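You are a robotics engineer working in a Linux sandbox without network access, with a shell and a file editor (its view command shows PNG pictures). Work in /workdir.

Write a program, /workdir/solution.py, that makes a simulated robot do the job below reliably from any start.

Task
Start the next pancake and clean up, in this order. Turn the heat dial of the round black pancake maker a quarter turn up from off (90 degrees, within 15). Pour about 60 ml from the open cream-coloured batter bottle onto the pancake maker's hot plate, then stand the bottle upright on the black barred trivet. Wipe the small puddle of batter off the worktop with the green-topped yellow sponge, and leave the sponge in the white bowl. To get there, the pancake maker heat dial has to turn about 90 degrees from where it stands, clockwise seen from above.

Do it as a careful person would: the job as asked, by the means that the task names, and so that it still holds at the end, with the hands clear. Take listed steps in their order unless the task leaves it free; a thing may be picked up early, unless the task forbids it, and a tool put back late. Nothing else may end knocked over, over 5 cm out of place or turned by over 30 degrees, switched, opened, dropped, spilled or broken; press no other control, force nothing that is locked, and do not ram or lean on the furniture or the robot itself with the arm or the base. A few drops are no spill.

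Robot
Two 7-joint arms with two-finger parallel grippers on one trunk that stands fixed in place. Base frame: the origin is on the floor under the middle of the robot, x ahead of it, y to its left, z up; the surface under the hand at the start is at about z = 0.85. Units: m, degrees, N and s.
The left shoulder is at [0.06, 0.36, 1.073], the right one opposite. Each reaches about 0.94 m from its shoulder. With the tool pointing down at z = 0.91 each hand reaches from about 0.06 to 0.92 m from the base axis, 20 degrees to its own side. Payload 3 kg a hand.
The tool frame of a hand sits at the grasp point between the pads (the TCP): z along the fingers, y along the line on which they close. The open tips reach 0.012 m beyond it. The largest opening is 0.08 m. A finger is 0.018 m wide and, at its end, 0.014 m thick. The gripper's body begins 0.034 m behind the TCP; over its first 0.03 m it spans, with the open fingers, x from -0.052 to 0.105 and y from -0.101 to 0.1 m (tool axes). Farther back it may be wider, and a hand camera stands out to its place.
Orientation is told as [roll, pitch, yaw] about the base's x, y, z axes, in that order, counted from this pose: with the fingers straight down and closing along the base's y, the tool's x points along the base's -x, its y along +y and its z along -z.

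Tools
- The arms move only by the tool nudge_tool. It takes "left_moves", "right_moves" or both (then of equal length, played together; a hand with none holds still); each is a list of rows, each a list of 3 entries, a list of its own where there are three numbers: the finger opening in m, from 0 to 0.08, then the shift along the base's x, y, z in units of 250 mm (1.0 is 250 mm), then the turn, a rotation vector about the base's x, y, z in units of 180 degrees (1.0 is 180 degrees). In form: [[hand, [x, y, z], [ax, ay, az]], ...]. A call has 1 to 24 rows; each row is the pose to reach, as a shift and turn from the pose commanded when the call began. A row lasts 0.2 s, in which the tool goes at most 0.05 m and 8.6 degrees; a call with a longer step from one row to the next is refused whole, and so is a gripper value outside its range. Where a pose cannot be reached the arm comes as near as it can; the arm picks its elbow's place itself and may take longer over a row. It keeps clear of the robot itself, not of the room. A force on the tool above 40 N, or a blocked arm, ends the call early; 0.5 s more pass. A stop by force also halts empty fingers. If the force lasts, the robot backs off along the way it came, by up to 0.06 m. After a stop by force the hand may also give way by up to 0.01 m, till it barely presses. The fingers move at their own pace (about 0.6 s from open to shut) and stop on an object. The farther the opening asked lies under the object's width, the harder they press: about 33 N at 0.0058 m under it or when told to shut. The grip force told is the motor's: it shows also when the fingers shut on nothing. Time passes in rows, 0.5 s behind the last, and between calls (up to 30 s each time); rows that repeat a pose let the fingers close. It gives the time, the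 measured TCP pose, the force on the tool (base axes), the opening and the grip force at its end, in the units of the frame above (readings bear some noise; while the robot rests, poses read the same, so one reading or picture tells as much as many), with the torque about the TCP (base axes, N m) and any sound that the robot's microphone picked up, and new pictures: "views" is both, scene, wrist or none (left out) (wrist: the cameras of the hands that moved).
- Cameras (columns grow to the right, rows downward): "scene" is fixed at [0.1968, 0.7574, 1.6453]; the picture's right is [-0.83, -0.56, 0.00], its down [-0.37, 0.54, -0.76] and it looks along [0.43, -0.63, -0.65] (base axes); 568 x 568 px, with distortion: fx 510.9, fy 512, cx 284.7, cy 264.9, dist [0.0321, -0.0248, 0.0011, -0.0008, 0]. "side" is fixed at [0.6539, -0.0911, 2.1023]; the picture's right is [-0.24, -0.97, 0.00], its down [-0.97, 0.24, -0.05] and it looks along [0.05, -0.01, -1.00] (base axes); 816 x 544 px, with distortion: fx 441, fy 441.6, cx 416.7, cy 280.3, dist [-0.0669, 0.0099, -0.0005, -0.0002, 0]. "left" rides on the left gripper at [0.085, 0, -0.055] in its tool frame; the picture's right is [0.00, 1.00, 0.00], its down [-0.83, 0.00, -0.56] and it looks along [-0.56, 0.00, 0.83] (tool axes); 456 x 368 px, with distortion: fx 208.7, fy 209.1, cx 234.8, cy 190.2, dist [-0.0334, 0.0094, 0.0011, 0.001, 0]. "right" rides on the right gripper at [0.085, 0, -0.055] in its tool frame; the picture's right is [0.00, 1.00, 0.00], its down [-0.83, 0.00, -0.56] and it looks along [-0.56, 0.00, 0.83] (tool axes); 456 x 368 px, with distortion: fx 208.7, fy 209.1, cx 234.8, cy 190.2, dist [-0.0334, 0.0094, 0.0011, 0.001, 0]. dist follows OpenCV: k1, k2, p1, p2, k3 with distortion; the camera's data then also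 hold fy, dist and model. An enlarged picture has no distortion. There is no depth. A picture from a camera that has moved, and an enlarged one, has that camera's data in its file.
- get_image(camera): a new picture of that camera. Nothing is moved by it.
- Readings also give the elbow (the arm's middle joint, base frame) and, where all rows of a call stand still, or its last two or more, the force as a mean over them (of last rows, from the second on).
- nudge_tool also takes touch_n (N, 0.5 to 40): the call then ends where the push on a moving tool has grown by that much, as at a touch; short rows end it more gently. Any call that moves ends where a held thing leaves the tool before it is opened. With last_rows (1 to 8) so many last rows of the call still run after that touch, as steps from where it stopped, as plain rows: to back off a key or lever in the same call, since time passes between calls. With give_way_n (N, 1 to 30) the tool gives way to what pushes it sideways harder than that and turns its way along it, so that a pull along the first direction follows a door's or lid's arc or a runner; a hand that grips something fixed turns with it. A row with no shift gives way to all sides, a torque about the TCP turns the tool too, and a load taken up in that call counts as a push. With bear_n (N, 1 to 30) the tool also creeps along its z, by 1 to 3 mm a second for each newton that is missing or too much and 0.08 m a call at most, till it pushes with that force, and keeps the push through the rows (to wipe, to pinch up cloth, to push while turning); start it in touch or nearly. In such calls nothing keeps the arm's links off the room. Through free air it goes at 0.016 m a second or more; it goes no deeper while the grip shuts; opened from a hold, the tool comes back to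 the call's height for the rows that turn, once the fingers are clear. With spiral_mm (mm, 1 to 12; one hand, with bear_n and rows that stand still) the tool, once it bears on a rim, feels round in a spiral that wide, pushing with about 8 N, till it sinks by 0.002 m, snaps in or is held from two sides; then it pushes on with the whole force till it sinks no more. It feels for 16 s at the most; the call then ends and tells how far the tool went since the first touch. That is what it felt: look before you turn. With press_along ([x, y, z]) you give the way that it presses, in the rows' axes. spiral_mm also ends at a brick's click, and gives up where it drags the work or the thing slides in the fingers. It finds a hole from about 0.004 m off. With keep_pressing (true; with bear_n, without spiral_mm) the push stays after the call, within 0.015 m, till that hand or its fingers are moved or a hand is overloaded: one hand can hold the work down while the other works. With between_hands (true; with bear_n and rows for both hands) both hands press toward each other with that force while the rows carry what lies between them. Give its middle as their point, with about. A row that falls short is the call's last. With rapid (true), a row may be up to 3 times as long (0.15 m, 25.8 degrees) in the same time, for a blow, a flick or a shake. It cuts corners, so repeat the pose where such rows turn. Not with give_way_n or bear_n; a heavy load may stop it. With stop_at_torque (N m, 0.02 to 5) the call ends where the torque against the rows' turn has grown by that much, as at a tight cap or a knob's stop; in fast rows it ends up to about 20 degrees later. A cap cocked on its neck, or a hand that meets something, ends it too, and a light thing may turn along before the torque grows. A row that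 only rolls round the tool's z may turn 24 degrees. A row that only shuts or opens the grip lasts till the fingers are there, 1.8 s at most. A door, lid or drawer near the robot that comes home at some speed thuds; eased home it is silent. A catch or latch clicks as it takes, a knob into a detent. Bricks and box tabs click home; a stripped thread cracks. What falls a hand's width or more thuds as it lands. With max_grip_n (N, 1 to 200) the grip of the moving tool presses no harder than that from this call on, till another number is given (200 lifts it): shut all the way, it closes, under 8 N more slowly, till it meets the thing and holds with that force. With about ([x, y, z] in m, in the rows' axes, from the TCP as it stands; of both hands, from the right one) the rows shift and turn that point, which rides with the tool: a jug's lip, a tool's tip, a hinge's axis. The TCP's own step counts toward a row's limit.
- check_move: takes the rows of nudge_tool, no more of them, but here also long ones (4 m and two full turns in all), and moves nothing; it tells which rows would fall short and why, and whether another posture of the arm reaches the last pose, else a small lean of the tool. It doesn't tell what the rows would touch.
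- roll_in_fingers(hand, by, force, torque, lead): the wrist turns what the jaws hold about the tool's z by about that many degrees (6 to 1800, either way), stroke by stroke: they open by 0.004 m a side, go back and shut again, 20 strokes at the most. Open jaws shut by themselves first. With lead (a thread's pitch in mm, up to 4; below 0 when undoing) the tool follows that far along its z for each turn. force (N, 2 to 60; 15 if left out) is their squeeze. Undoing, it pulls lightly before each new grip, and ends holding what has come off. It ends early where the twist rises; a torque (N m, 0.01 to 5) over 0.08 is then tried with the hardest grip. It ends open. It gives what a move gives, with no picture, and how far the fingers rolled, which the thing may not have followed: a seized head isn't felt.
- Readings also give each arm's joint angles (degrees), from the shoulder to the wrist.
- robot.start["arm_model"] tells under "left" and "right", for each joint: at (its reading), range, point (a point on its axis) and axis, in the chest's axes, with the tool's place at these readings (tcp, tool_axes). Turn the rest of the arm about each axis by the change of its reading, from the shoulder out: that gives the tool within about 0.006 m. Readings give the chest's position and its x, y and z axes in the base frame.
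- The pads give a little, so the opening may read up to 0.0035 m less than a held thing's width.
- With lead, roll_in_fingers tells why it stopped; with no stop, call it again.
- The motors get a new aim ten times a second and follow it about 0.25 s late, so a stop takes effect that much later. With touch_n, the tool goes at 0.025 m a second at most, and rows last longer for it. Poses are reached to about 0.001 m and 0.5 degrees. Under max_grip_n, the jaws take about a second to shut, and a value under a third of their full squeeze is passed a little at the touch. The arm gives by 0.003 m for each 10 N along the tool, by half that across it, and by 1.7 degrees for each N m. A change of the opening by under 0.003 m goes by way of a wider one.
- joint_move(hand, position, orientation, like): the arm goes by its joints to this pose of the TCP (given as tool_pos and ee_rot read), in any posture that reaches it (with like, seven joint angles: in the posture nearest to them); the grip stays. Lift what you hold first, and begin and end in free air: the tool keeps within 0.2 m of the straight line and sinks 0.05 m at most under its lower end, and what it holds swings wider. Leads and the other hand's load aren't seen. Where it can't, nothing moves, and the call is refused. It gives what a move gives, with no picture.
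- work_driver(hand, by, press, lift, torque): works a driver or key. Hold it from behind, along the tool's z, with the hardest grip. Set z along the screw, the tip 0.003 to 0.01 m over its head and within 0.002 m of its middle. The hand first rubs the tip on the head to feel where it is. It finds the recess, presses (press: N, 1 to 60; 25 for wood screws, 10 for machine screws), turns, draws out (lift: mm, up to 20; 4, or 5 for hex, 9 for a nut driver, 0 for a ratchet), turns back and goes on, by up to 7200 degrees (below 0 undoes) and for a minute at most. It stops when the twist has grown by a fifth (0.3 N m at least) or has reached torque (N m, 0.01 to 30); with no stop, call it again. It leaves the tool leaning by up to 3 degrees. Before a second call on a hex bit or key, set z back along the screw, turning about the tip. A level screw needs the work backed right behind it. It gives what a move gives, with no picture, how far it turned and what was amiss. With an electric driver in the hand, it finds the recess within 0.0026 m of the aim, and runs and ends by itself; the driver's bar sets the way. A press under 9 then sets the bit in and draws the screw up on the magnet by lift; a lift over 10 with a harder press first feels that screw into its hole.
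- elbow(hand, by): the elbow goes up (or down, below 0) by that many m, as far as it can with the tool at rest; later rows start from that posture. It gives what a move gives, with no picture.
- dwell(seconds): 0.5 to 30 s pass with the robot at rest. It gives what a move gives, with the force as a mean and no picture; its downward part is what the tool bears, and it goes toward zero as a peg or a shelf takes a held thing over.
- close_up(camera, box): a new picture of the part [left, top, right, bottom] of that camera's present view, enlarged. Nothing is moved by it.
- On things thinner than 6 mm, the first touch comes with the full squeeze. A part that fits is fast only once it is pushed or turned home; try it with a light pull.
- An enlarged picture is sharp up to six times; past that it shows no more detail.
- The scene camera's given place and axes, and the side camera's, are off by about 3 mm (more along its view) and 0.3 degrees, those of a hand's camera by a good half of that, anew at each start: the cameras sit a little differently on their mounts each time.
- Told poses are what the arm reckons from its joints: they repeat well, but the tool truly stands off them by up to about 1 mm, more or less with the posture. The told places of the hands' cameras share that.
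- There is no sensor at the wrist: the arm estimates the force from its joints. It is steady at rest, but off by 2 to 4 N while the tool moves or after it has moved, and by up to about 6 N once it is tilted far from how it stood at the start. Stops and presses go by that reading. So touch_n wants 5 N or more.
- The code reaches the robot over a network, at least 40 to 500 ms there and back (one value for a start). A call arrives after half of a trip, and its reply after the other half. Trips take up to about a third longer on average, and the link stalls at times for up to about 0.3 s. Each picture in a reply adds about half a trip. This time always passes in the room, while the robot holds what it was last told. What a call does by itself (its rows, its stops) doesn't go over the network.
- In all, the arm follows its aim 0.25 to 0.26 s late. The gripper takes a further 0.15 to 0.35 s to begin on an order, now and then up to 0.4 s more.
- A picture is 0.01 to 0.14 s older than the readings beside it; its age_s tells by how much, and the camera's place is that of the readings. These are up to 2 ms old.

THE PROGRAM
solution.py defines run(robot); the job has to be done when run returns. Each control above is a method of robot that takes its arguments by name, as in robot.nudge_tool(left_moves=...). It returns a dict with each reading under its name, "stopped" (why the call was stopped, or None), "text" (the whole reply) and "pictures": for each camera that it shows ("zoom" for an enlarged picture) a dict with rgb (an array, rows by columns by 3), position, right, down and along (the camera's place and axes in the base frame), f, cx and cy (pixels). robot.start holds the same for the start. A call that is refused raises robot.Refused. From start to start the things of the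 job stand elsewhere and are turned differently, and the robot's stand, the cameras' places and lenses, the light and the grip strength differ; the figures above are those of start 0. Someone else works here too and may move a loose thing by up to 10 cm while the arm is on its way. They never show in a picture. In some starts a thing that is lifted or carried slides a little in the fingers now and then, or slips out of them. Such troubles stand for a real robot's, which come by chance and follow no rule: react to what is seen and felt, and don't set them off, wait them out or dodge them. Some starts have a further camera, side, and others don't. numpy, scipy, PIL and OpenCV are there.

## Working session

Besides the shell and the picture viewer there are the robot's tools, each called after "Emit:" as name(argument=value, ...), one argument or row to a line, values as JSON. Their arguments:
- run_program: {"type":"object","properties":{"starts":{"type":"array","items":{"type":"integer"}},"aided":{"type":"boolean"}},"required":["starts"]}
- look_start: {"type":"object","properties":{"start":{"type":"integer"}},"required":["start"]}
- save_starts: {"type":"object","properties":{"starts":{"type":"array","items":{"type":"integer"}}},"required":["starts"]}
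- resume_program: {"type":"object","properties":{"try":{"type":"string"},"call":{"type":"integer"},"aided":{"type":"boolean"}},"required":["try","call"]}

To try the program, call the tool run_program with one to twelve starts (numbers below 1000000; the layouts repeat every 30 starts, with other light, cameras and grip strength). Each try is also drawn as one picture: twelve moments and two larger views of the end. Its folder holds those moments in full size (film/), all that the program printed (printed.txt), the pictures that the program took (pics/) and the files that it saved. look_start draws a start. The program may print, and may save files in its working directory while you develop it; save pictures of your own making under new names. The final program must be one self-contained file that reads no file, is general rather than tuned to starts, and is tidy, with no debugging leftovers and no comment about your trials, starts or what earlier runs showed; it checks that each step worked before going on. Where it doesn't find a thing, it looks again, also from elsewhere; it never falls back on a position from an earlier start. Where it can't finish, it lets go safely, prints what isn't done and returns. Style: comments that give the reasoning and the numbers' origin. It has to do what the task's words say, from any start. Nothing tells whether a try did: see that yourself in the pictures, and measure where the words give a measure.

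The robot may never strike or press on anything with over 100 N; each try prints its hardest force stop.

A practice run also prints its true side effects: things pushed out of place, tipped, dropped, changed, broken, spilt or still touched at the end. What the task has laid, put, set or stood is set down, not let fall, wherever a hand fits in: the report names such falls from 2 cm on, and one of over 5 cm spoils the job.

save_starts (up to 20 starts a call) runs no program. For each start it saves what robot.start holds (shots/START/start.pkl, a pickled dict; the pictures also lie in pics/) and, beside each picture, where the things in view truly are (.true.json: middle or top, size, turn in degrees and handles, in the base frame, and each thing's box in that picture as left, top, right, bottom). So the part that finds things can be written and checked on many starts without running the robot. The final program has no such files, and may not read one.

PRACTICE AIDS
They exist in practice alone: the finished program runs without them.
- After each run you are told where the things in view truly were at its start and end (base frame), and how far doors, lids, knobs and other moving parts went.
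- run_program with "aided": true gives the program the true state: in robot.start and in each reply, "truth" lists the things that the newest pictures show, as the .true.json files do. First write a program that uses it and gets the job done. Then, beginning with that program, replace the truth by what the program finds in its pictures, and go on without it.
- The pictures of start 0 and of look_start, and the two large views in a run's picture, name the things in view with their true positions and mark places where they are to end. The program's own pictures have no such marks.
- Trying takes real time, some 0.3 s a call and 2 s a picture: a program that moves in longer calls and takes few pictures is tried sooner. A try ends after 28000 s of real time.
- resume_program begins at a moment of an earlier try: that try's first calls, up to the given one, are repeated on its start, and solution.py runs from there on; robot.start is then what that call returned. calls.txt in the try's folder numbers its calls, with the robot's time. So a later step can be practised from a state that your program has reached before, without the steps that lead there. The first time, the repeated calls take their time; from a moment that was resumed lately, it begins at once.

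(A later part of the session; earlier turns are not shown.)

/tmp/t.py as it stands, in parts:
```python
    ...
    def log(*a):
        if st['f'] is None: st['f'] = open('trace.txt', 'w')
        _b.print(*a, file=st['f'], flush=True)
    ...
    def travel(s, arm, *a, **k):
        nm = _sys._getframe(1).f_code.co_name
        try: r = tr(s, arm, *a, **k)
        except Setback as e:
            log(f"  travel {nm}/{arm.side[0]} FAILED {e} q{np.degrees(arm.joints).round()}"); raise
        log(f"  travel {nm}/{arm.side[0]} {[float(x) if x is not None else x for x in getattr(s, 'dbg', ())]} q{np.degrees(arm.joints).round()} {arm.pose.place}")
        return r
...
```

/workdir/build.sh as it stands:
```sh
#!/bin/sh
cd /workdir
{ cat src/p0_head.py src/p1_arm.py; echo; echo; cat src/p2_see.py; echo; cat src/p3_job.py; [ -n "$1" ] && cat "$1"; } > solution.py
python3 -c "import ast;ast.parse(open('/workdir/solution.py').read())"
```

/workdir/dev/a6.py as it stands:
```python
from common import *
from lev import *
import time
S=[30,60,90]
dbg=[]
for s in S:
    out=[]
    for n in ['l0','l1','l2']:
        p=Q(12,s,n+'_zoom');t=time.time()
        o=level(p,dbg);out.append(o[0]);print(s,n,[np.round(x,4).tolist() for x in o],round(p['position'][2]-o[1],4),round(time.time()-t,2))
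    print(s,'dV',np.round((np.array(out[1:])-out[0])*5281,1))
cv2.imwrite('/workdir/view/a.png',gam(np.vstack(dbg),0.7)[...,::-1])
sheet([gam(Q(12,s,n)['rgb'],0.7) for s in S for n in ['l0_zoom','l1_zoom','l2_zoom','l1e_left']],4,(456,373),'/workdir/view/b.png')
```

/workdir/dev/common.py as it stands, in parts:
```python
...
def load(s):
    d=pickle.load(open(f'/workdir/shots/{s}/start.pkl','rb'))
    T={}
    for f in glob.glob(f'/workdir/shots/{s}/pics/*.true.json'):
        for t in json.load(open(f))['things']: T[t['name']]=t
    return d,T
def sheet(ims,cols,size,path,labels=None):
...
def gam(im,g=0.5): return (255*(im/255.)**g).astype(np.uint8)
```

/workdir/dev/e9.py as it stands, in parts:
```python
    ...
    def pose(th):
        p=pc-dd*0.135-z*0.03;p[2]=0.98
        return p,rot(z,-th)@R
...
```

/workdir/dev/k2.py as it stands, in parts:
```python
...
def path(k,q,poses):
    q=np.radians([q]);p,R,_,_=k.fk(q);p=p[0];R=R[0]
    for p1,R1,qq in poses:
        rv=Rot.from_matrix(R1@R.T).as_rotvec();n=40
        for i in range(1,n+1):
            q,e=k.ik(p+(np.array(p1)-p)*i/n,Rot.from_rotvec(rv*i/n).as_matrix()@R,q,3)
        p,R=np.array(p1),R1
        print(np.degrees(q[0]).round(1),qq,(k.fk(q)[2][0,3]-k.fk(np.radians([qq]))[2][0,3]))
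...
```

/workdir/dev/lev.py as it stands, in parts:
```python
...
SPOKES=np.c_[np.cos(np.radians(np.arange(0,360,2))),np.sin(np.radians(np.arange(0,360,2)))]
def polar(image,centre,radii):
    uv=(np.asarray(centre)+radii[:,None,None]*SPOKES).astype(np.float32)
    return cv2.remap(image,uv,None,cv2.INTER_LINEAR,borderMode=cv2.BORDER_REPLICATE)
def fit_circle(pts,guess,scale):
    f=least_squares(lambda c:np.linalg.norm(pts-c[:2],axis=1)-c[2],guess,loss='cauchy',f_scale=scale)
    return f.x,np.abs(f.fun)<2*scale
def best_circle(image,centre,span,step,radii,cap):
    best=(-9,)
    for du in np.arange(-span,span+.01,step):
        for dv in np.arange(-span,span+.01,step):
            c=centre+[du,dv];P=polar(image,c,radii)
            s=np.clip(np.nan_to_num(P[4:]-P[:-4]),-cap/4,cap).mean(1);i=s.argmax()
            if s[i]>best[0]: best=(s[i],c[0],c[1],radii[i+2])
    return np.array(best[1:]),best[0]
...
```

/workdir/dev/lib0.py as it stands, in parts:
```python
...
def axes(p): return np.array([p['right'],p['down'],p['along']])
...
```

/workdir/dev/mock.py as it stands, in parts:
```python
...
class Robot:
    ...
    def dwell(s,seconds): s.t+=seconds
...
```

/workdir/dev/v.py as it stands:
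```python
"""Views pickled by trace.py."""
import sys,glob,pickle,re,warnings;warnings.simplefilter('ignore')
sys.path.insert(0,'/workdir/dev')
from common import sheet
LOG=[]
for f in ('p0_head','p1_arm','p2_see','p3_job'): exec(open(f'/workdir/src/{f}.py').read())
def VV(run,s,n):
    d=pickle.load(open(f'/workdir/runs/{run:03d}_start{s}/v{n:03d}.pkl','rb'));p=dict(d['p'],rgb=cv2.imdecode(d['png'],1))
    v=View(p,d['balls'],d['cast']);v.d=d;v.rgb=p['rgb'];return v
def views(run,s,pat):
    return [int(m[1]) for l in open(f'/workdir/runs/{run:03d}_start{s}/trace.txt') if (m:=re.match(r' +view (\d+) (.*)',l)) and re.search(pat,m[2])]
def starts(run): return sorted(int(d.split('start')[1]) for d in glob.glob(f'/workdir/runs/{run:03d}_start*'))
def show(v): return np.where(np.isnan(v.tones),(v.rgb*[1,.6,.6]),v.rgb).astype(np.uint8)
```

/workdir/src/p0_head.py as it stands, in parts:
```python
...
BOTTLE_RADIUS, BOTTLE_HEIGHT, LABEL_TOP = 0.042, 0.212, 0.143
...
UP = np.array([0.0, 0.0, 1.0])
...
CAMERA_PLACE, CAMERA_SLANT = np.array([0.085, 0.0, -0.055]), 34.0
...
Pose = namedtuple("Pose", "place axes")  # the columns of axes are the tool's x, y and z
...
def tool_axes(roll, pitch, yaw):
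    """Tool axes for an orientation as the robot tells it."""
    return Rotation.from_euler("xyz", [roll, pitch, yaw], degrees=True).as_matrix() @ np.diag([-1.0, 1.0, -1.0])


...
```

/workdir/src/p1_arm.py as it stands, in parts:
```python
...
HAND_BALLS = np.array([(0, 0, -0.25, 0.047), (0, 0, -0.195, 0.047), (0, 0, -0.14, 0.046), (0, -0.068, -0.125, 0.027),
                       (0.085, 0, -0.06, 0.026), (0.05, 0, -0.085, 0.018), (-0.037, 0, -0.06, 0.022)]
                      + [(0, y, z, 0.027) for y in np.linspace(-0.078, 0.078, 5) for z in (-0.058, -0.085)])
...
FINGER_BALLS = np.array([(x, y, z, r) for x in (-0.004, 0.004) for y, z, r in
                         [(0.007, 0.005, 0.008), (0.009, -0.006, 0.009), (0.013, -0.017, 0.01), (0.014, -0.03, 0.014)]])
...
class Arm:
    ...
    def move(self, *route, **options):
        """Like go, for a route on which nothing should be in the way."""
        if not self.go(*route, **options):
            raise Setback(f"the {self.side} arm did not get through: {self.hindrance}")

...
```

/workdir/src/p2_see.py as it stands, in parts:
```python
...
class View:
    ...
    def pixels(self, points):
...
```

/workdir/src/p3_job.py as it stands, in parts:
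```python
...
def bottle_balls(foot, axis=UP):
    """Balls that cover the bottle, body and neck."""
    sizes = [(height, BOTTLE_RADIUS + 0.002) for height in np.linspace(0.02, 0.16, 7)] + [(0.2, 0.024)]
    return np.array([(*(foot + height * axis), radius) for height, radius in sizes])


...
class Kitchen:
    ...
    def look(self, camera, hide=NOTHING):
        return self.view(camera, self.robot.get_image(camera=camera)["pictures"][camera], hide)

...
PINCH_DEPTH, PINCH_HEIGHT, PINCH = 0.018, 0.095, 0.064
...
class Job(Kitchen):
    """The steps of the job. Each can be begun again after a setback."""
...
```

```bash
cd /workdir && cat > dev/x2.py <<'EOF'


def _exp():
    import pickle
    tip, poured = Job.tip, Job.poured
    def level(self, n):
        L, A = self.left, self.right
        back = L.aim
        m = A.pose.place + PINCH_DEPTH * A.pose.axes[:, 2] + (BOTTLE_HEIGHT - PINCH_HEIGHT) * UP
        Rs = [tool_axes(0, 34, y) for y in (70, 90, 50, 110)]
        P = lambda R, h: Pose(m + h * UP - R @ CAMERA_PLACE, R)
        R = Rs[self.travel(L, [[P(R, .2)] for R in Rs], np.arange(4) * 1e-4)]
        L.move(P(R, .085), pace=.02)
        v = self.look('left'); u = v.pixels(m)
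        box = [int(u[0] - 69), int(u[1] - 56), int(u[0] + 69), int(u[1] + 56)]
        pickle.dump(self.robot.close_up(camera='left', box=box)['pictures']['zoom'], open(n + '.pkl', 'wb'))
        L.move(P(R, .2)); self.travel(L, [[back]])
    def tip_(self, upright):
        level(self, 'l0')
        tip(self, upright)
        self.robot.dwell(seconds=2); self.poured()
        level(self, 'l1')
    def poured_(self):
        a = poured(self)
        open('flow.txt', 'a').write(f"{self.right.time:.2f} {np.degrees(np.arccos(self.right.aim.axes[2, 0])):.2f} {np.degrees(np.arccos(self.right.pose.axes[2, 0])):.2f} {a:.1f}\n")
        return a
    Job.tip, Job.poured = tip_, poured_
_exp()
EOF
cat dev/x2.py dev/trace.py > /tmp/t.py; ./build.sh /tmp/t.py; python3 - <<'EOF'
import sys;sys.path.insert(0,'/workdir/dev')
from v import *
R=tool_axes(0,34,70);p=-R@CAMERA_PLACE+[0,0,.085]
B=np.vstack([HAND_BALLS*[1,-1,1,1],FINGER_BALLS+[0,.04,0,0],(FINGER_BALLS+[0,.04,0,0])*[1,-1,1,1]]);c=p+B[:,:3]@R.T
bb=bottle_balls(np.array([0,0,-.212]))
print(p,(np.linalg.norm(c[:,None]-bb[:,:3],axis=-1)-B[:,3:]-bb[:,3]).min())
EOF
```

```text
[ 0.0135825   0.03731762 -0.00812846] 0.01940654737182968
```

Emit:
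run_program(
  starts=[21,22,23,24,27,28,31,32],
)

```text
start 21: the program ran to its end; ended at 268 s after 165 calls; force stops 0; side effects: none; picture: runs/021_start21/film.png
truly, at the start (base frame, m): pancake maker heat dial middle [0.506, 0.342, 0.894], turned to 0.0 degrees (shut 0.0, open 180.0); batter bottle middle [0.558, 0.006, 0.956], turned -99.0 degrees; pancake maker middle [0.659, 0.295, 0.883], turned 163.0 degrees; trivet middle [0.446, -0.373, 0.859], turned -110.0 degrees; sponge middle [0.59, -0.2, 0.866]; cereal bowl middle [0.767, -0.48, 0.884], turned 70.0 degrees
truly, at the end (base frame, m): pancake maker heat dial middle [0.506, 0.342, 0.894], turned to 90.1 degrees (shut 0.0, open 180.0); batter bottle middle [0.448, -0.375, 0.974], turned -120.0 degrees; pancake maker middle [0.659, 0.295, 0.883], turned 163.0 degrees; trivet middle [0.446, -0.373, 0.859], turned -110.0 degrees; sponge middle [0.766, -0.48, 0.891]; cereal bowl middle [0.767, -0.48, 0.884], turned 70.0 degrees; grey turner middle [0.895, -0.65, 0.879], turned 180.0 degrees
truly, parts that move: pancake maker heat dial turns from 0 (shut) to 180 (open) degrees: 0 at the start, 0 to 90.4 on the way, 90.1 at the end
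The heat dial stands at 90 degrees.
solution.py:1159: RuntimeWarning: invalid value encountered in arccos
  open('flow.txt', 'a').write(f"{self.right.time:.2f} {np.degrees(np.arccos(self.right.aim.axes[2, 0])):.2f} {np.degrees(np.arccos(self.right.pose.axes[2, 0])):.2f} {a:.1f}\n")
About 62 ml of batter are on the hot plate.
The bottle stands on the trivet.
The puddle is wiped up.
The sponge lies in the bowl.
The job is done.

start 22: the program ran to its end; ended at 256 s after 164 calls; force stops 0; side effects: none; picture: runs/021_start22/film.png
truly, at the start (base frame, m): pancake maker heat dial middle [0.506, 0.341, 0.894], turned to 0.0 degrees (shut 0.0, open 180.0); batter bottle middle [0.531, 0.018, 0.956], turned -30.0 degrees; pancake maker middle [0.659, 0.295, 0.883], turned 163.0 degrees; trivet middle [0.487, -0.484, 0.859], turned -151.0 degrees; sponge middle [0.707, -0.328, 0.866]; cereal bowl middle [0.888, -0.349, 0.884], turned -88.0 degrees
truly, at the end (base frame, m): pancake maker heat dial middle [0.506, 0.341, 0.894], turned to 90.2 degrees (shut 0.0, open 180.0); batter bottle middle [0.481, -0.485, 0.974], turned -34.0 degrees; pancake maker middle [0.659, 0.295, 0.883], turned 163.0 degrees; trivet middle [0.487, -0.484, 0.859], turned -151.0 degrees; sponge middle [0.893, -0.352, 0.891]; cereal bowl middle [0.888, -0.349, 0.884], turned -88.0 degrees; pancake middle [0.756, -0.1, 0.86]; dinner plate middle [0.755, -0.1, 0.861], turned 180.0 degrees; grey turner middle [0.895, -0.65, 0.879], turned 180.0 degrees
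truly, parts that move: pancake maker heat dial turns from 0 (shut) to 180 (open) degrees: 0 at the start, 0 to 90.2 on the way, 90.2 at the end
The heat dial stands at 90 degrees.
solution.py:1159: RuntimeWarning: invalid value encountered in arccos
  open('flow.txt', 'a').write(f"{self.right.time:.2f} {np.degrees(np.arccos(self.right.aim.axes[2, 0])):.2f} {np.degrees(np.arccos(self.right.pose.axes[2, 0])):.2f} {a:.1f}\n")
About 68 ml of batter are on the hot plate.
The bottle stands on the trivet.
The puddle is wiped up.
The sponge lies in the bowl.
The job is done.

start 23: the program ran to its end; ended at 292 s after 163 calls; force stops 0; side effects: none; picture: runs/021_start23/film.png
truly, at the start (base frame, m): pancake maker heat dial middle [0.606, 0.342, 0.894], turned to 0.0 degrees (shut 0.0, open 180.0); batter bottle middle [0.643, 0.011, 0.956], turned 145.0 degrees; pancake maker middle [0.759, 0.295, 0.883], turned 163.0 degrees; trivet middle [0.548, -0.439, 0.859], turned -7.0 degrees; sponge middle [0.69, -0.2, 0.866]; cereal bowl middle [0.851, -0.358, 0.884], turned -161.0 degrees
truly, at the end (base frame, m): pancake maker heat dial middle [0.606, 0.342, 0.894], turned to 89.8 degrees (shut 0.0, open 180.0); batter bottle middle [0.547, -0.438, 0.974], turned 137.0 degrees; pancake maker middle [0.759, 0.295, 0.883], turned 163.0 degrees; trivet middle [0.548, -0.439, 0.859], turned -7.0 degrees; sponge middle [0.857, -0.359, 0.891]; cereal bowl middle [0.851, -0.358, 0.884], turned -161.0 degrees; pancake middle [0.856, -0.1, 0.86]; dinner plate middle [0.855, -0.1, 0.861], turned -180.0 degrees
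truly, parts that move: pancake maker heat dial turns from 0 (shut) to 180 (open) degrees: 0 at the start, 0 to 89.8 on the way, 89.8 at the end
The heat dial stands at 90 degrees.
solution.py:1159: RuntimeWarning: invalid value encountered in arccos
  open('flow.txt', 'a').write(f"{self.right.time:.2f} {np.degrees(np.arccos(self.right.aim.axes[2, 0])):.2f} {np.degrees(np.arccos(self.right.pose.axes[2, 0])):.2f} {a:.1f}\n")
About 59 ml of batter are on the hot plate.
The bottle stands on the trivet.
The puddle is wiped up.
The sponge lies in the bowl.
The job is done.

start 24: the program ran to its end; ended at 258 s after 164 calls; force stops 0; side effects: none; picture: runs/021_start24/film.png
truly, at the start (base frame, m): pancake maker heat dial middle [0.556, 0.342, 0.894], turned to 0.0 degrees (shut 0.0, open 180.0); batter bottle middle [0.449, -0.013, 0.956], turned -81.0 degrees; pancake maker middle [0.709, 0.295, 0.883], turned 163.0 degrees; trivet middle [0.491, -0.437, 0.859], turned 73.0 degrees; sponge middle [0.485, -0.25, 0.866]; cereal bowl middle [0.923, -0.428, 0.884], turned -52.0 degrees
truly, at the end (base frame, m): pancake maker heat dial middle [0.556, 0.342, 0.894], turned to 89.1 degrees (shut 0.0, open 180.0); batter bottle middle [0.492, -0.438, 0.974], turned -119.0 degrees; pancake maker middle [0.709, 0.295, 0.883], turned 163.0 degrees; trivet middle [0.491, -0.437, 0.859], turned 73.0 degrees; sponge middle [0.931, -0.434, 0.893]; cereal bowl middle [0.923, -0.428, 0.884], turned -52.0 degrees; grey turner middle [0.945, -0.65, 0.879], turned 180.0 degrees; pancake middle [0.806, -0.1, 0.86]; dinner plate middle [0.805, -0.1, 0.861], turned 180.0 degrees
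truly, parts that move: pancake maker heat dial turns from 0 (shut) to 180 (open) degrees: 0 at the start, 0 to 89.4 on the way, 89.1 at the end
The heat dial stands at 88 degrees.
About 65 ml of batter are on the hot plate.
The bottle stands on the trivet.
The puddle is wiped up.
The sponge lies in the bowl.
The job is done.

start 27: the program ran to its end; ended at 262 s after 157 calls; force stops 0; side effects: none; picture: runs/021_start27/film.png
truly, at the start (base frame, m): pancake maker heat dial middle [0.556, 0.342, 0.894], turned to 0.0 degrees (shut 0.0, open 180.0); batter bottle middle [0.44, -0.045, 0.956], turned -68.0 degrees; pancake maker middle [0.709, 0.295, 0.883], turned 163.0 degrees; trivet middle [0.526, -0.504, 0.859], turned 30.0 degrees; sponge middle [0.466, -0.164, 0.866]; cereal bowl middle [0.834, -0.373, 0.884], turned -167.0 degrees; pancake middle [0.806, -0.1, 0.86]; dinner plate middle [0.805, -0.1, 0.861], turned 180.0 degrees; bottle cap middle [0.98, 0.08, 0.859], turned -180.0 degrees
truly, at the end (base frame, m): pancake maker heat dial middle [0.556, 0.342, 0.894], turned to 89.3 degrees (shut 0.0, open 180.0); batter bottle middle [0.527, -0.509, 0.974], turned -73.0 degrees; pancake maker middle [0.709, 0.295, 0.883], turned 163.0 degrees; trivet middle [0.526, -0.504, 0.859], turned 30.0 degrees; sponge middle [0.834, -0.374, 0.89]; cereal bowl middle [0.834, -0.373, 0.884], turned -167.0 degrees; pancake middle [0.806, -0.1, 0.86]; dinner plate middle [0.805, -0.1, 0.861], turned 180.0 degrees
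truly, parts that move: pancake maker heat dial turns from 0 (shut) to 180 (open) degrees: 0 at the start, 0 to 89.3 on the way, 89.3 at the end
The heat dial stands at 89 degrees.
solution.py:1159: RuntimeWarning: invalid value encountered in arccos
  open('flow.txt', 'a').write(f"{self.right.time:.2f} {np.degrees(np.arccos(self.right.aim.axes[2, 0])):.2f} {np.degrees(np.arccos(self.right.pose.axes[2, 0])):.2f} {a:.1f}\n")
About 61 ml of batter are on the hot plate.
The bottle stands on the trivet.
The puddle is wiped up.
The sponge lies in the bowl.
The job is done.

start 28: the program ran to its end; ended at 304 s after 171 calls; force stops 0; side effects: none; picture: runs/021_start28/film.png
truly, at the start (base frame, m): pancake maker heat dial middle [0.556, 0.292, 0.894], turned to 0.0 degrees (shut 0.0, open 180.0); batter bottle middle [0.484, -0.053, 0.956], turned -99.0 degrees; pancake maker middle [0.709, 0.245, 0.883], turned 163.0 degrees; trivet middle [0.49, -0.526, 0.859], turned 89.0 degrees; sponge middle [0.539, -0.33, 0.866]; cereal bowl middle [0.729, -0.48, 0.884], turned -19.0 degrees
truly, at the end (base frame, m): pancake maker heat dial middle [0.555, 0.292, 0.894], turned to 89.5 degrees (shut 0.0, open 180.0); batter bottle middle [0.491, -0.524, 0.974], turned -120.0 degrees; pancake maker middle [0.709, 0.245, 0.883], turned 163.0 degrees; trivet middle [0.49, -0.526, 0.859], turned 89.0 degrees; sponge middle [0.73, -0.48, 0.89]; cereal bowl middle [0.729, -0.48, 0.884], turned -19.0 degrees; pancake middle [0.806, -0.15, 0.86]; dinner plate middle [0.805, -0.15, 0.861], turned 180.0 degrees
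truly, parts that move: pancake maker heat dial turns from 0 (shut) to 180 (open) degrees: 0 at the start, 0 to 89.6 on the way, 89.5 at the end
The heat dial stands at 89 degrees.
solution.py:1159: RuntimeWarning: invalid value encountered in arccos
  open('flow.txt', 'a').write(f"{self.right.time:.2f} {np.degrees(np.arccos(self.right.aim.axes[2, 0])):.2f} {np.degrees(np.arccos(self.right.pose.axes[2, 0])):.2f} {a:.1f}\n")
About 65 ml of batter are on the hot plate.
The bottle stands on the trivet.
The puddle is wiped up.
The sponge lies in the bowl.
The job is done.

start 31: the program ran to its end; ended at 273 s after 170 calls; force stops 0; side effects: none; picture: runs/021_start31/film.png
truly, at the start (base frame, m): pancake maker heat dial middle [0.506, 0.391, 0.894], turned to 0.0 degrees (shut 0.0, open 180.0); batter bottle middle [0.403, -0.02, 0.956], turned -77.0 degrees; pancake maker middle [0.659, 0.345, 0.883], turned 163.0 degrees; trivet middle [0.434, -0.347, 0.859], turned 176.0 degrees; sponge middle [0.784, -0.237, 0.866]; cereal bowl middle [0.766, -0.441, 0.884], turned 74.0 degrees; pancake middle [0.756, -0.05, 0.86]; dinner plate middle [0.755, -0.05, 0.861], turned 180.0 degrees; bottle cap middle [0.93, 0.13, 0.859], turned 180.0 degrees
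truly, at the end (base frame, m): pancake maker heat dial middle [0.506, 0.391, 0.894], turned to 90.0 degrees (shut 0.0, open 180.0); batter bottle middle [0.434, -0.342, 0.974], turned -112.0 degrees; pancake maker middle [0.659, 0.345, 0.883], turned 163.0 degrees; trivet middle [0.434, -0.347, 0.859], turned 176.0 degrees; sponge middle [0.768, -0.442, 0.891]; cereal bowl middle [0.766, -0.441, 0.884], turned 74.0 degrees; grey turner middle [0.895, -0.6, 0.879], turned 180.0 degrees
truly, parts that move: pancake maker heat dial turns from 0 (shut) to 180 (open) degrees: 0 at the start, 0 to 90 on the way, 90 at the end; top tool unit drawer slides from 0 (shut) to 475 (open) mm: 0 at the start, 0 to 0 on the way, 0 at the end; second tool unit drawer slides from 0 (shut) to 475 (open) mm: 0 at the start, 0 to 0 on the way, 0 at the end
The heat dial stands at 90 degrees.
solution.py:1159: RuntimeWarning: invalid value encountered in arccos
  open('flow.txt', 'a').write(f"{self.right.time:.2f} {np.degrees(np.arccos(self.right.aim.axes[2, 0])):.2f} {np.degrees(np.arccos(self.right.pose.axes[2, 0])):.2f} {a:.1f}\n")
About 66 ml of batter are on the hot plate.
The bottle stands on the trivet.
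The puddle is wiped up.
The sponge lies in the bowl.
The job is done.

start 32: the program ran to its end; ended at 283 s after 166 calls; force stops 0; side effects: none; picture: runs/021_start32/film.png
truly, at the start (base frame, m): pancake maker heat dial middle [0.606, 0.292, 0.894], turned to 0.0 degrees (shut 0.0, open 180.0); batter bottle middle [0.505, -0.081, 0.956], turned 140.0 degrees; pancake maker middle [0.759, 0.245, 0.883], turned 163.0 degrees; trivet middle [0.556, -0.421, 0.859], turned 86.0 degrees; sponge middle [0.69, -0.25, 0.866]; cereal bowl middle [0.806, -0.496, 0.884], turned -64.0 degrees
truly, at the end (base frame, m): pancake maker heat dial middle [0.606, 0.292, 0.894], turned to 89.7 degrees (shut 0.0, open 180.0); batter bottle middle [0.554, -0.419, 0.974], turned 141.0 degrees; pancake maker middle [0.759, 0.245, 0.883], turned 163.0 degrees; trivet middle [0.556, -0.421, 0.859], turned 86.0 degrees; sponge middle [0.806, -0.498, 0.89]; cereal bowl middle [0.806, -0.496, 0.884], turned -64.0 degrees
truly, parts that move: pancake maker heat dial turns from 0 (shut) to 180 (open) degrees: 0 at the start, 0 to 89.7 on the way, 89.7 at the end
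The heat dial stands at 89 degrees.
solution.py:1159: RuntimeWarning: invalid value encountered in arccos
  open('flow.txt', 'a').write(f"{self.right.time:.2f} {np.degrees(np.arccos(self.right.aim.axes[2, 0])):.2f} {np.degrees(np.arccos(self.right.pose.axes[2, 0])):.2f} {a:.1f}\n")
About 62 ml of batter are on the hot plate.
The bottle stands on the trivet.
The puddle is wiped up.
The sponge lies in the bowl.
The job is done.
```

```bash
cd /workdir && cat > /tmp/a.py <<'EOF'
import sys;sys.path.insert(0,'/workdir/dev')
from v import *
from lev import level
from common import gam
ims=[]
for s in starts(21):
    d=f'runs/021_start{s}/'
    L=[pickle.load(open(d+n+'.pkl','rb')) for n in('l0','l1')]
    o=[level(p) for p in L]
    F=np.loadtxt(d+'flow.txt')
    print(s,'level',[round(x[0],4) for x in o],'dV',round((o[1][0]-o[0][0])*5281,1),[(int(x[2]),int(x[3]),int(x[4])) for x in o])
    print('   ',' | '.join(f'{t-F[1,0]:.1f} {a:.1f} {v:.0f}' for t,a,b,v in F[1:]))
    ims+=[gam(p['rgb'],.7) for p in L]
    vs=views(21,s,'poured');ims+=[VV(21,s,vs[-3]).rgb,VV(21,s,vs[-1]).rgb]
sheet(ims[:16],4,(400,324),'/workdir/view/a.png')
EOF
python3 /tmp/a.py
```

```text
21 level [np.float64(0.14), np.float64(0.1484)] dV 44.7 [(144, 6, 137), (134, 20, 104)]
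    0.0 90.5 8 | 1.2 90.5 27 | 2.4 90.5 41 | 8.3 nan 62 | 8.3 nan 62
22 level [np.float64(0.138), np.float64(0.1473)] dV 48.9 [(153, 24, 152), (143, 16, 106)]
    0.0 90.5 8 | 1.0 90.5 23 | 2.1 90.5 34 | 3.1 90.5 43 | 4.1 90.5 49 | 9.3 nan 67 | 9.3 nan 68
23 level [np.float64(0.1428), np.float64(0.1484)] dV 29.2 [(159, 19, 164), (148, 31, 124)]
    0.0 90.5 11 | 1.5 90.5 32 | 7.7 nan 58 | 7.7 nan 59
24 level [np.float64(0.1367), np.float64(0.1392)] dV 13.1 [(158, 0, 158), (166, 0, 143)]
    0.0 90.5 8 | 1.0 90.5 23 | 2.0 90.5 35 | 3.0 90.5 44 | 4.1 90.5 51 | 8.9 0.0 64 | 8.9 0.0 65
27 level [np.float64(0.1398), np.float64(0.1421)] dV 12.0 [(180, 0, 170), (137, 0, 130)]
    0.0 90.5 11 | 1.1 90.5 33 | 6.5 nan 61 | 6.5 nan 61
28 level [np.float64(0.1389), np.float64(0.1442)] dV 27.7 [(143, 31, 143), (151, 0, 124)]
    0.0 90.5 9 | 1.2 90.5 28 | 2.4 90.5 41 | 8.4 nan 64 | 8.4 nan 65
31 level [np.float64(0.1417), np.float64(0.1425)] dV 4.2 [(151, 0, 151), (163, 0, 153)]
    0.0 90.5 11 | 1.2 90.5 29 | 2.3 90.5 42 | 7.9 nan 64 | 7.9 nan 66
32 level [np.float64(0.136), np.float64(0.1377)] dV 8.7 [(145, 0, 139), (165, 0, 127)]
    0.0 90.5 10 | 1.2 90.5 30 | 7.2 nan 60 | 7.2 nan 62
```

View /workdir/view/a.png

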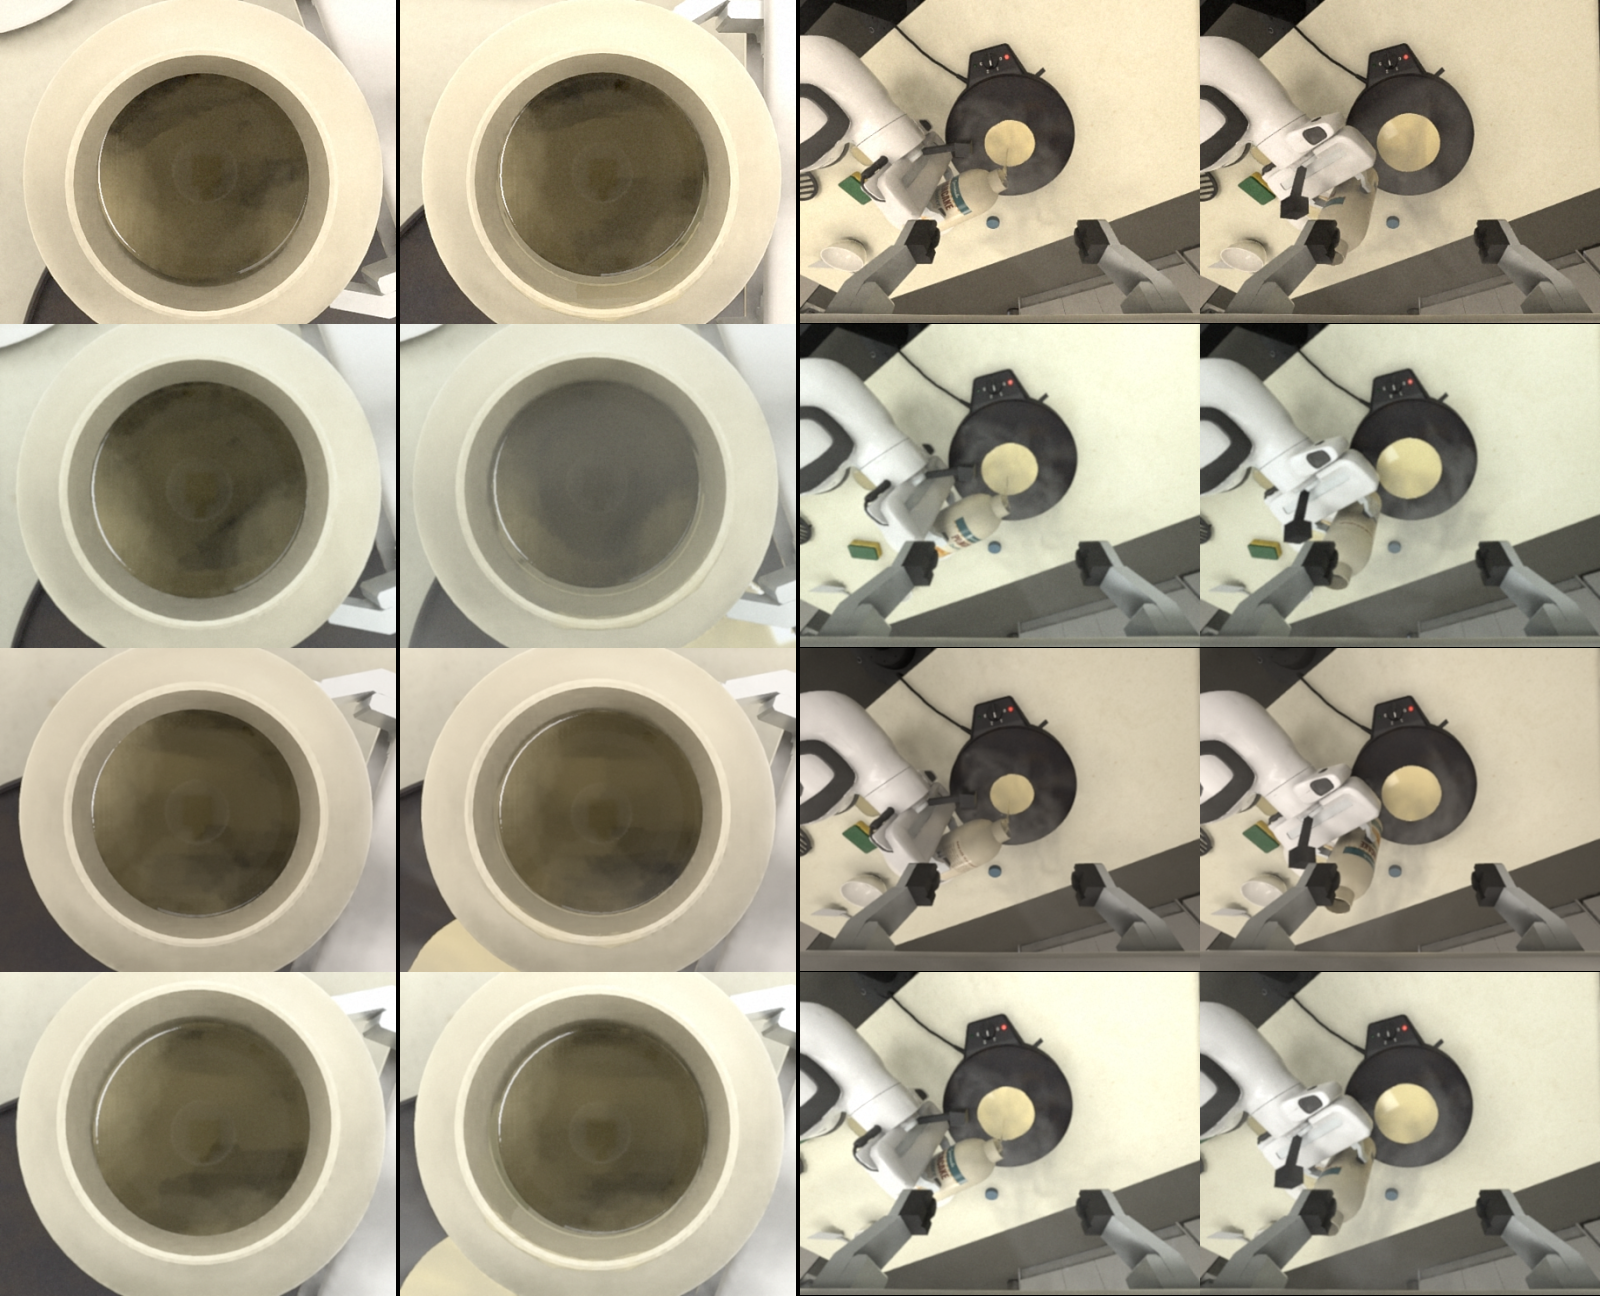

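```bash
cd /workdir && cat > /tmp/a.py <<'EOF'
import sys;sys.path.insert(0,'/workdir/dev')
from v import *
from lev import *
from common import gam
rows=[]
def neckfit(p):
    g=np.log(cv2.GaussianBlur(p['rgb'][...,1:].mean(2).astype(np.float32),(0,0),0.8)+10)
    f=p['f'];h,w=g.shape
    neck,s0=best_circle(g,np.array([w/2,h/2]),24,3,np.arange(f*.019/.10,f*.019/.068),0.25)
    for k in range(2):
        rr=neck[2]+np.arange(-5,5.01,.25);P=ndi.uniform_filter1d(polar(g,neck[:2],rr),3,axis=1,mode='wrap');D=P[8:]-P[:-8]
        ok=(P[-1]-P[0]>0.1)&(D.max(0)>0.05)
        neck,inl=fit_circle(neck[:2]+(rr[4:-4][D.argmax(0)][:,None]*SPOKES)[ok],neck,0.5)
    return neck
if __name__=='__main__':
  ims=[]
  for s in starts(21)[:4]:
    d=f'runs/021_start{s}/'
    for n in('l0','l1'):
        p=pickle.load(open(d+n+'.pkl','rb'));nk=neckfit(p);print(s,n,nk,p['f'],p['f']*.019/nk[2],p['position'])
        c=cv2.getRectSubPix(p['rgb'],(310,310),tuple(map(float,nk[:2]))).astype(np.float32)
        c=cv2.GaussianBlur(c,(0,0),.7);lo,hi=np.percentile(c[60:250,60:250],[0.2,99.9]);ims.append((np.clip((c-lo)/(hi*1.15-lo),0,1)**.8*255).astype(np.uint8))
  sheet(ims[:6],2,(620,620),'/workdir/view/a.png')
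EOF
python3 /tmp/a.py; cp /tmp/a.py dev/a8.py; cd dev; python3 a6.py 2>&1 | grep dV; cp ../view/b.png ../view/c.png; cd ..; python3 /tmp/a.py >/dev/null
```

```text
21 l0 [231.52273895 210.53590839 147.22330382] 684.9 0.0883902185462978 [0.6787 0.1535 1.2469]
21 l1 [232.76886932 208.09360742 147.13664145] 684.9 0.08844227971944062 [0.6795 0.1539 1.247 ]
22 l0 [227.77165631 191.0032695  150.22849019] 685.3 0.08667264101032372 [0.6776 0.1517 1.247 ]
22 l1 [224.38598093 188.81970953 150.5815758 ] 685.3 0.0864694098905421 [0.6776 0.1515 1.2472]
23 l0 [225.02873466 191.10984839 142.91820308] 685.3 0.09110595934834725 [0.7795 0.1521 1.2467]
23 l1 [227.00076498 187.88260855 143.3547611 ] 684.9 0.09077549918969134 [0.7787 0.1527 1.2467]
24 l0 [227.85093442 173.0902651  152.9353693 ] 684.9 0.08508888466793538 [0.725  0.155  1.2472]
24 l1 [226.08282366 178.75136754 153.33275196] 685.3 0.08491793066685364 [0.7261 0.1547 1.2471]
30 dV [68.  84.8]
60 dV [15.  53.6]
90 dV [37.5 36.3]
```

View /workdir/view/a.png

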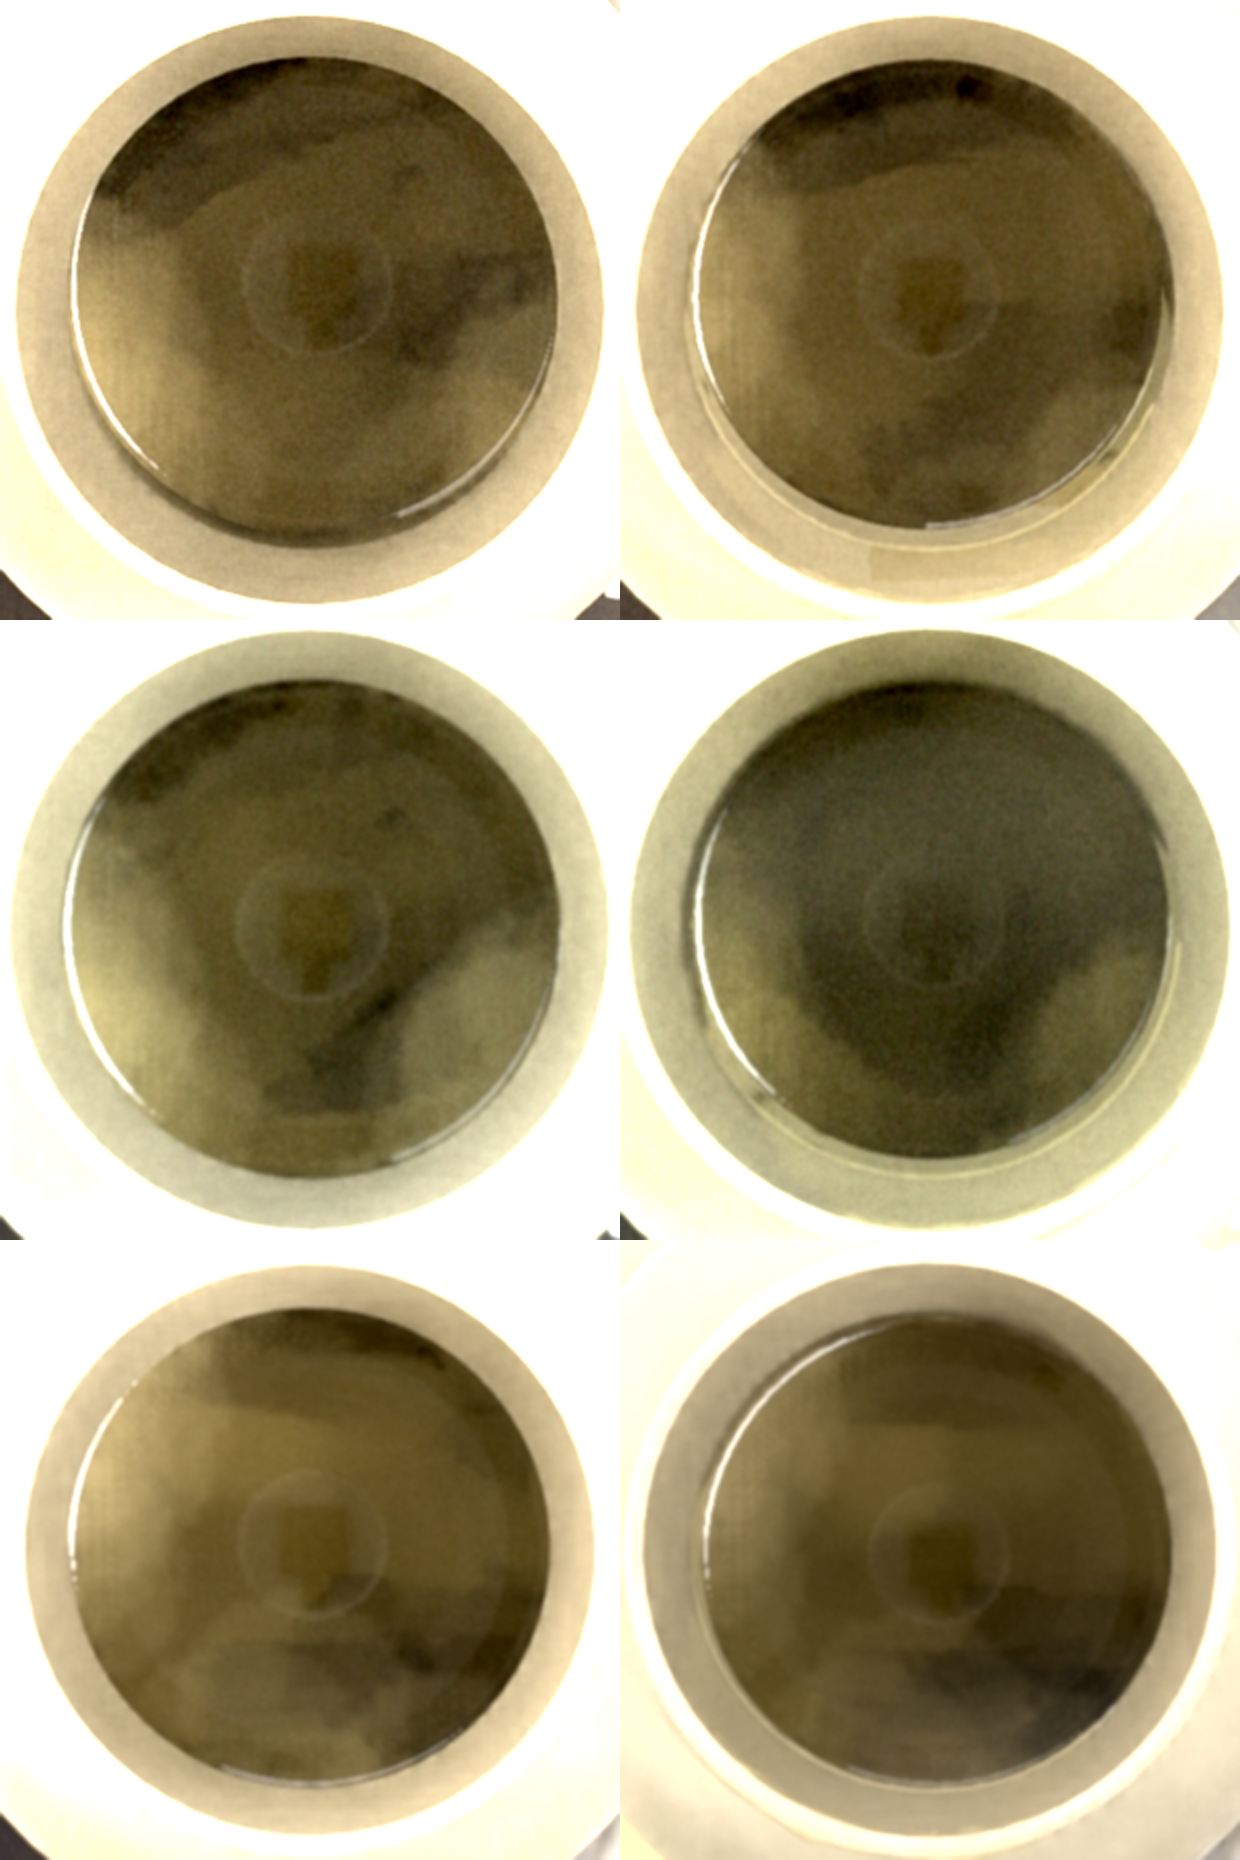

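```bash
cd /workdir && cat > dev/a9.py <<'EOF'
import sys;sys.path.insert(0,'/workdir/dev')
from a8 import *
RUN=int(sys.argv[1])
def ridge(p,s1,s2):
    g=np.log(p['rgb'].astype(np.float32).mean(2)+10)
    return cv2.GaussianBlur(g,(0,0),s1)-cv2.GaussianBlur(g,(0,0),s2)
def hough(R,c,span,radii,lo,hi):
    best=None
    for step,sp in((1,span),(.2,1.2)):
        out=[]
        for du in np.arange(-sp,sp+.01,step):
            for dv in np.arange(-sp,sp+.01,step):
                s=np.clip(polar(R,c+[du,dv],radii),lo,hi).mean(1);i=s.argmax();out.append((s[i],c[0]+du,c[1]+dv,radii[i]))
        best=max(out);c=np.array(best[1:3])
    return np.array(best)
for s in starts(RUN):
    d=f'runs/{RUN:03d}_start{s}/';o=[]
    for n in('l0','l1'):
        p=pickle.load(open(d+n+'.pkl','rb'));nk=neckfit(p);f=p['f'];dn=f*.019/nk[2]
        m=hough(ridge(p,.8,2.5),nk[:2],22,np.arange(31,41,.05),-.01,.03)
        g=hough(np.maximum(ridge(p,.7,2.5)-.04,0),nk[:2],18,np.arange(108,132,.1),0,.25)
        o.append(((f*.0195/m[3]-dn)/2,f*.0405/g[3]-dn,m[0],g[0]))
    o=np.array(o);print(s,'mirror',o[:,0].round(4),round((o[1,0]-o[0,0])*5281),'glint',o[:,1].round(4),round((o[1,1]-o[0,1])*5281),'pool',np.loadtxt(d+'flow.txt')[-1,3],o[:,2].round(3),o[:,3].round(3))
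EOF
python3 dev/a9.py 21
```

```text
21 mirror [0.1405 0.151 ] 55 glint [0.1435 0.148 ] 24 pool 61.9 [0.024 0.022] [0.105 0.098]
22 mirror [0.1402 0.1516] 60 glint [0.1377 0.1483] 56 pool 68.3 [0.024 0.013] [0.073 0.045]
23 mirror [0.1413 0.1504] 48 glint [0.1383 0.1463] 42 pool 59.0 [0.022 0.021] [0.09  0.082]
24 mirror [0.1414 0.1504] 47 glint [0.1419 0.1475] 30 pool 65.1 [0.021 0.022] [0.078 0.068]
27 mirror [0.1352 0.1512] 85 glint [0.1225 0.1555] 175 pool 61.4 [0.024 0.02 ] [0.092 0.072]
28 mirror [0.1415 0.1524] 57 glint [0.14   0.1473] 39 pool 64.7 [0.02  0.016] [0.072 0.058]
31 mirror [0.14   0.1511] 58 glint [0.1452 0.1522] 37 pool 65.6 [0.022 0.016] [0.074 0.056]
32 mirror [0.141  0.1501] 48 glint [0.1405 0.1478] 39 pool 61.6 [0.024 0.023] [0.11 0.08]
```

```bash
cd /workdir && cat dev/common.py | head -40; ls runs | sed 's/_start.*//' | uniq -c | tr '\n' ' '; for r in 009 010 011 012 013 014; do for d in runs/${r}_start*; do echo $d $(ls $d | grep -E '^l[0-9]' | tr '\n' ' ' | cut -c1-260); done; done; cat dev/e7.py | sed -n 12,45p
```

```text
import pickle,json,glob,numpy as np,cv2
def load(s):
    d=pickle.load(open(f'/workdir/shots/{s}/start.pkl','rb'))
    T={}
    for f in glob.glob(f'/workdir/shots/{s}/pics/*.true.json'):
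        for t in json.load(open(f))['things']: T[t['name']]=t
    return d,T
def sheet(ims,cols,size,path,labels=None):
    w,h=size
    rows=(len(ims)+cols-1)//cols
    S=np.zeros((rows*h,cols*w,3),np.uint8)
    for i,im in enumerate(ims):
        k=min(w/im.shape[1],h/im.shape[0])
        im=cv2.resize(im,None,fx=k,fy=k,interpolation=cv2.INTER_AREA if k<1 else cv2.INTER_CUBIC)[:h,:w].copy()
        if labels: cv2.putText(im,str(labels[i]),(4,18),0,0.6,(255,0,0),2)
        S[i//cols*h:i//cols*h+im.shape[0],i%cols*w:i%cols*w+im.shape[1]]=im
    cv2.imwrite(path,S[...,::-1])
def K(p): return np.array([[p['f'],0,p['cx']],[0,p.get('fy',p['f']),p['cy']],[0,0,1.]])
def axes(p): return np.array([p['right'],p['down'],p['along']])
def rays(p,uv):
    uv=np.array(uv,float).reshape(-1,1,2)
    n=cv2.undistortPoints(uv,K(p),np.array(p.get('dist',np.zeros(5)),float)).reshape(-1,2)
    d=np.c_[n,np.ones(len(n))]@axes(p)
    return d/np.linalg.norm(d,axis=1)[:,None]
def proj(p,X):
    c=(np.array(X,float).reshape(-1,3)-p['position'])@axes(p).T
    return cv2.projectPoints(c,np.zeros(3),np.zeros(3),K(p),np.array(p.get('dist',np.zeros(5)),float))[0].reshape(-1,2)
def tri(obs):
    A=np.zeros((3,3));b=np.zeros(3)
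    for p,uv in obs:
        d=rays(p,uv)[0];M=np.eye(3)-np.outer(d,d);A+=M;b+=M@p['position']
    return np.linalg.solve(A,b)
def P(run,n): return pickle.load(open(glob.glob(f'/workdir/runs/{run:03d}_*')[0]+f'/x_{n}.pkl','rb'))
def Q(run,s,n): return pickle.load(open(f'/workdir/runs/{run:03d}_start{s}/x_{n}.pkl','rb'))
def gam(im,g=0.5): return (255*(im/255.)**g).astype(np.uint8)
      1 003       1 004       2 005       2 006       1 007       1 008       4 009       1 010       8 011       3 012      12 013       8 014       4 015      10 016       8 017       6 018       6 019       8 020       8 021 runs/009_start0
runs/009_start1
runs/009_start2
runs/009_start5
runs/010_start0
runs/011_start120
runs/011_start150
runs/011_start180
runs/011_start210
runs/011_start240
runs/011_start30
runs/011_start60
runs/011_start90
runs/012_start30
runs/012_start60
runs/012_start90
runs/013_start1
runs/013_start10
runs/013_start11
runs/013_start12
runs/013_start13
runs/013_start19
runs/013_start26
runs/013_start3
runs/013_start6
runs/013_start7
runs/013_start8
runs/013_start9
runs/014_start11
runs/014_start12
runs/014_start13
runs/014_start19
runs/014_start26
runs/014_start6
runs/014_start8
runs/014_start9
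    L.go([0.62,0.45,1.25],rpy(0,0,0))
    watch=pc+[0,0.12,0.34]
    L.cam_to(watch,RL)
    def level(n):
        L.cam_to(m+UP*0.11,RL)
        r=L.cam_to(m+UP*0.065,RL,views='wrist')
        r=zoom_at(robot,'left',r['pictures']['left'],m,70);keep(r,n)
        L.cam_to(watch,RL)
    level('l0')
    for n,steps in (('l1',(88,88.5,89,89.5,90,90.5,91)),('l2',(89.5,90,90.5,91,91.5,92,92.5,93))):
        A.play([(*pose(a),0) for a in np.arange(4,87,4)])
        a0=pool(robot.get_image(camera='left')['pictures']['left'],pc)
        for a in steps:
            r=A.go(*pose(a),turn=1);mm=rpy(*r['right_ee_rot'])
            r=robot.get_image(camera='left');keep(r,f'{n}_{a}');ar=pool(r['pictures']['left'],pc);print(a,'tilt',np.degrees(np.arccos(mm[2,0])).round(2),'area',ar)
            if ar>a0+40: break
        A.play([(*pose(a),0) for a in np.arange(84,-1,-6)])
        A.go(A.p-dd*0.1)
        r=robot.get_image(camera='left');print('area',pool(r['pictures']['left'],pc));keep(r,n+'e')
        A.go(*pose(0))
        level(n)
```

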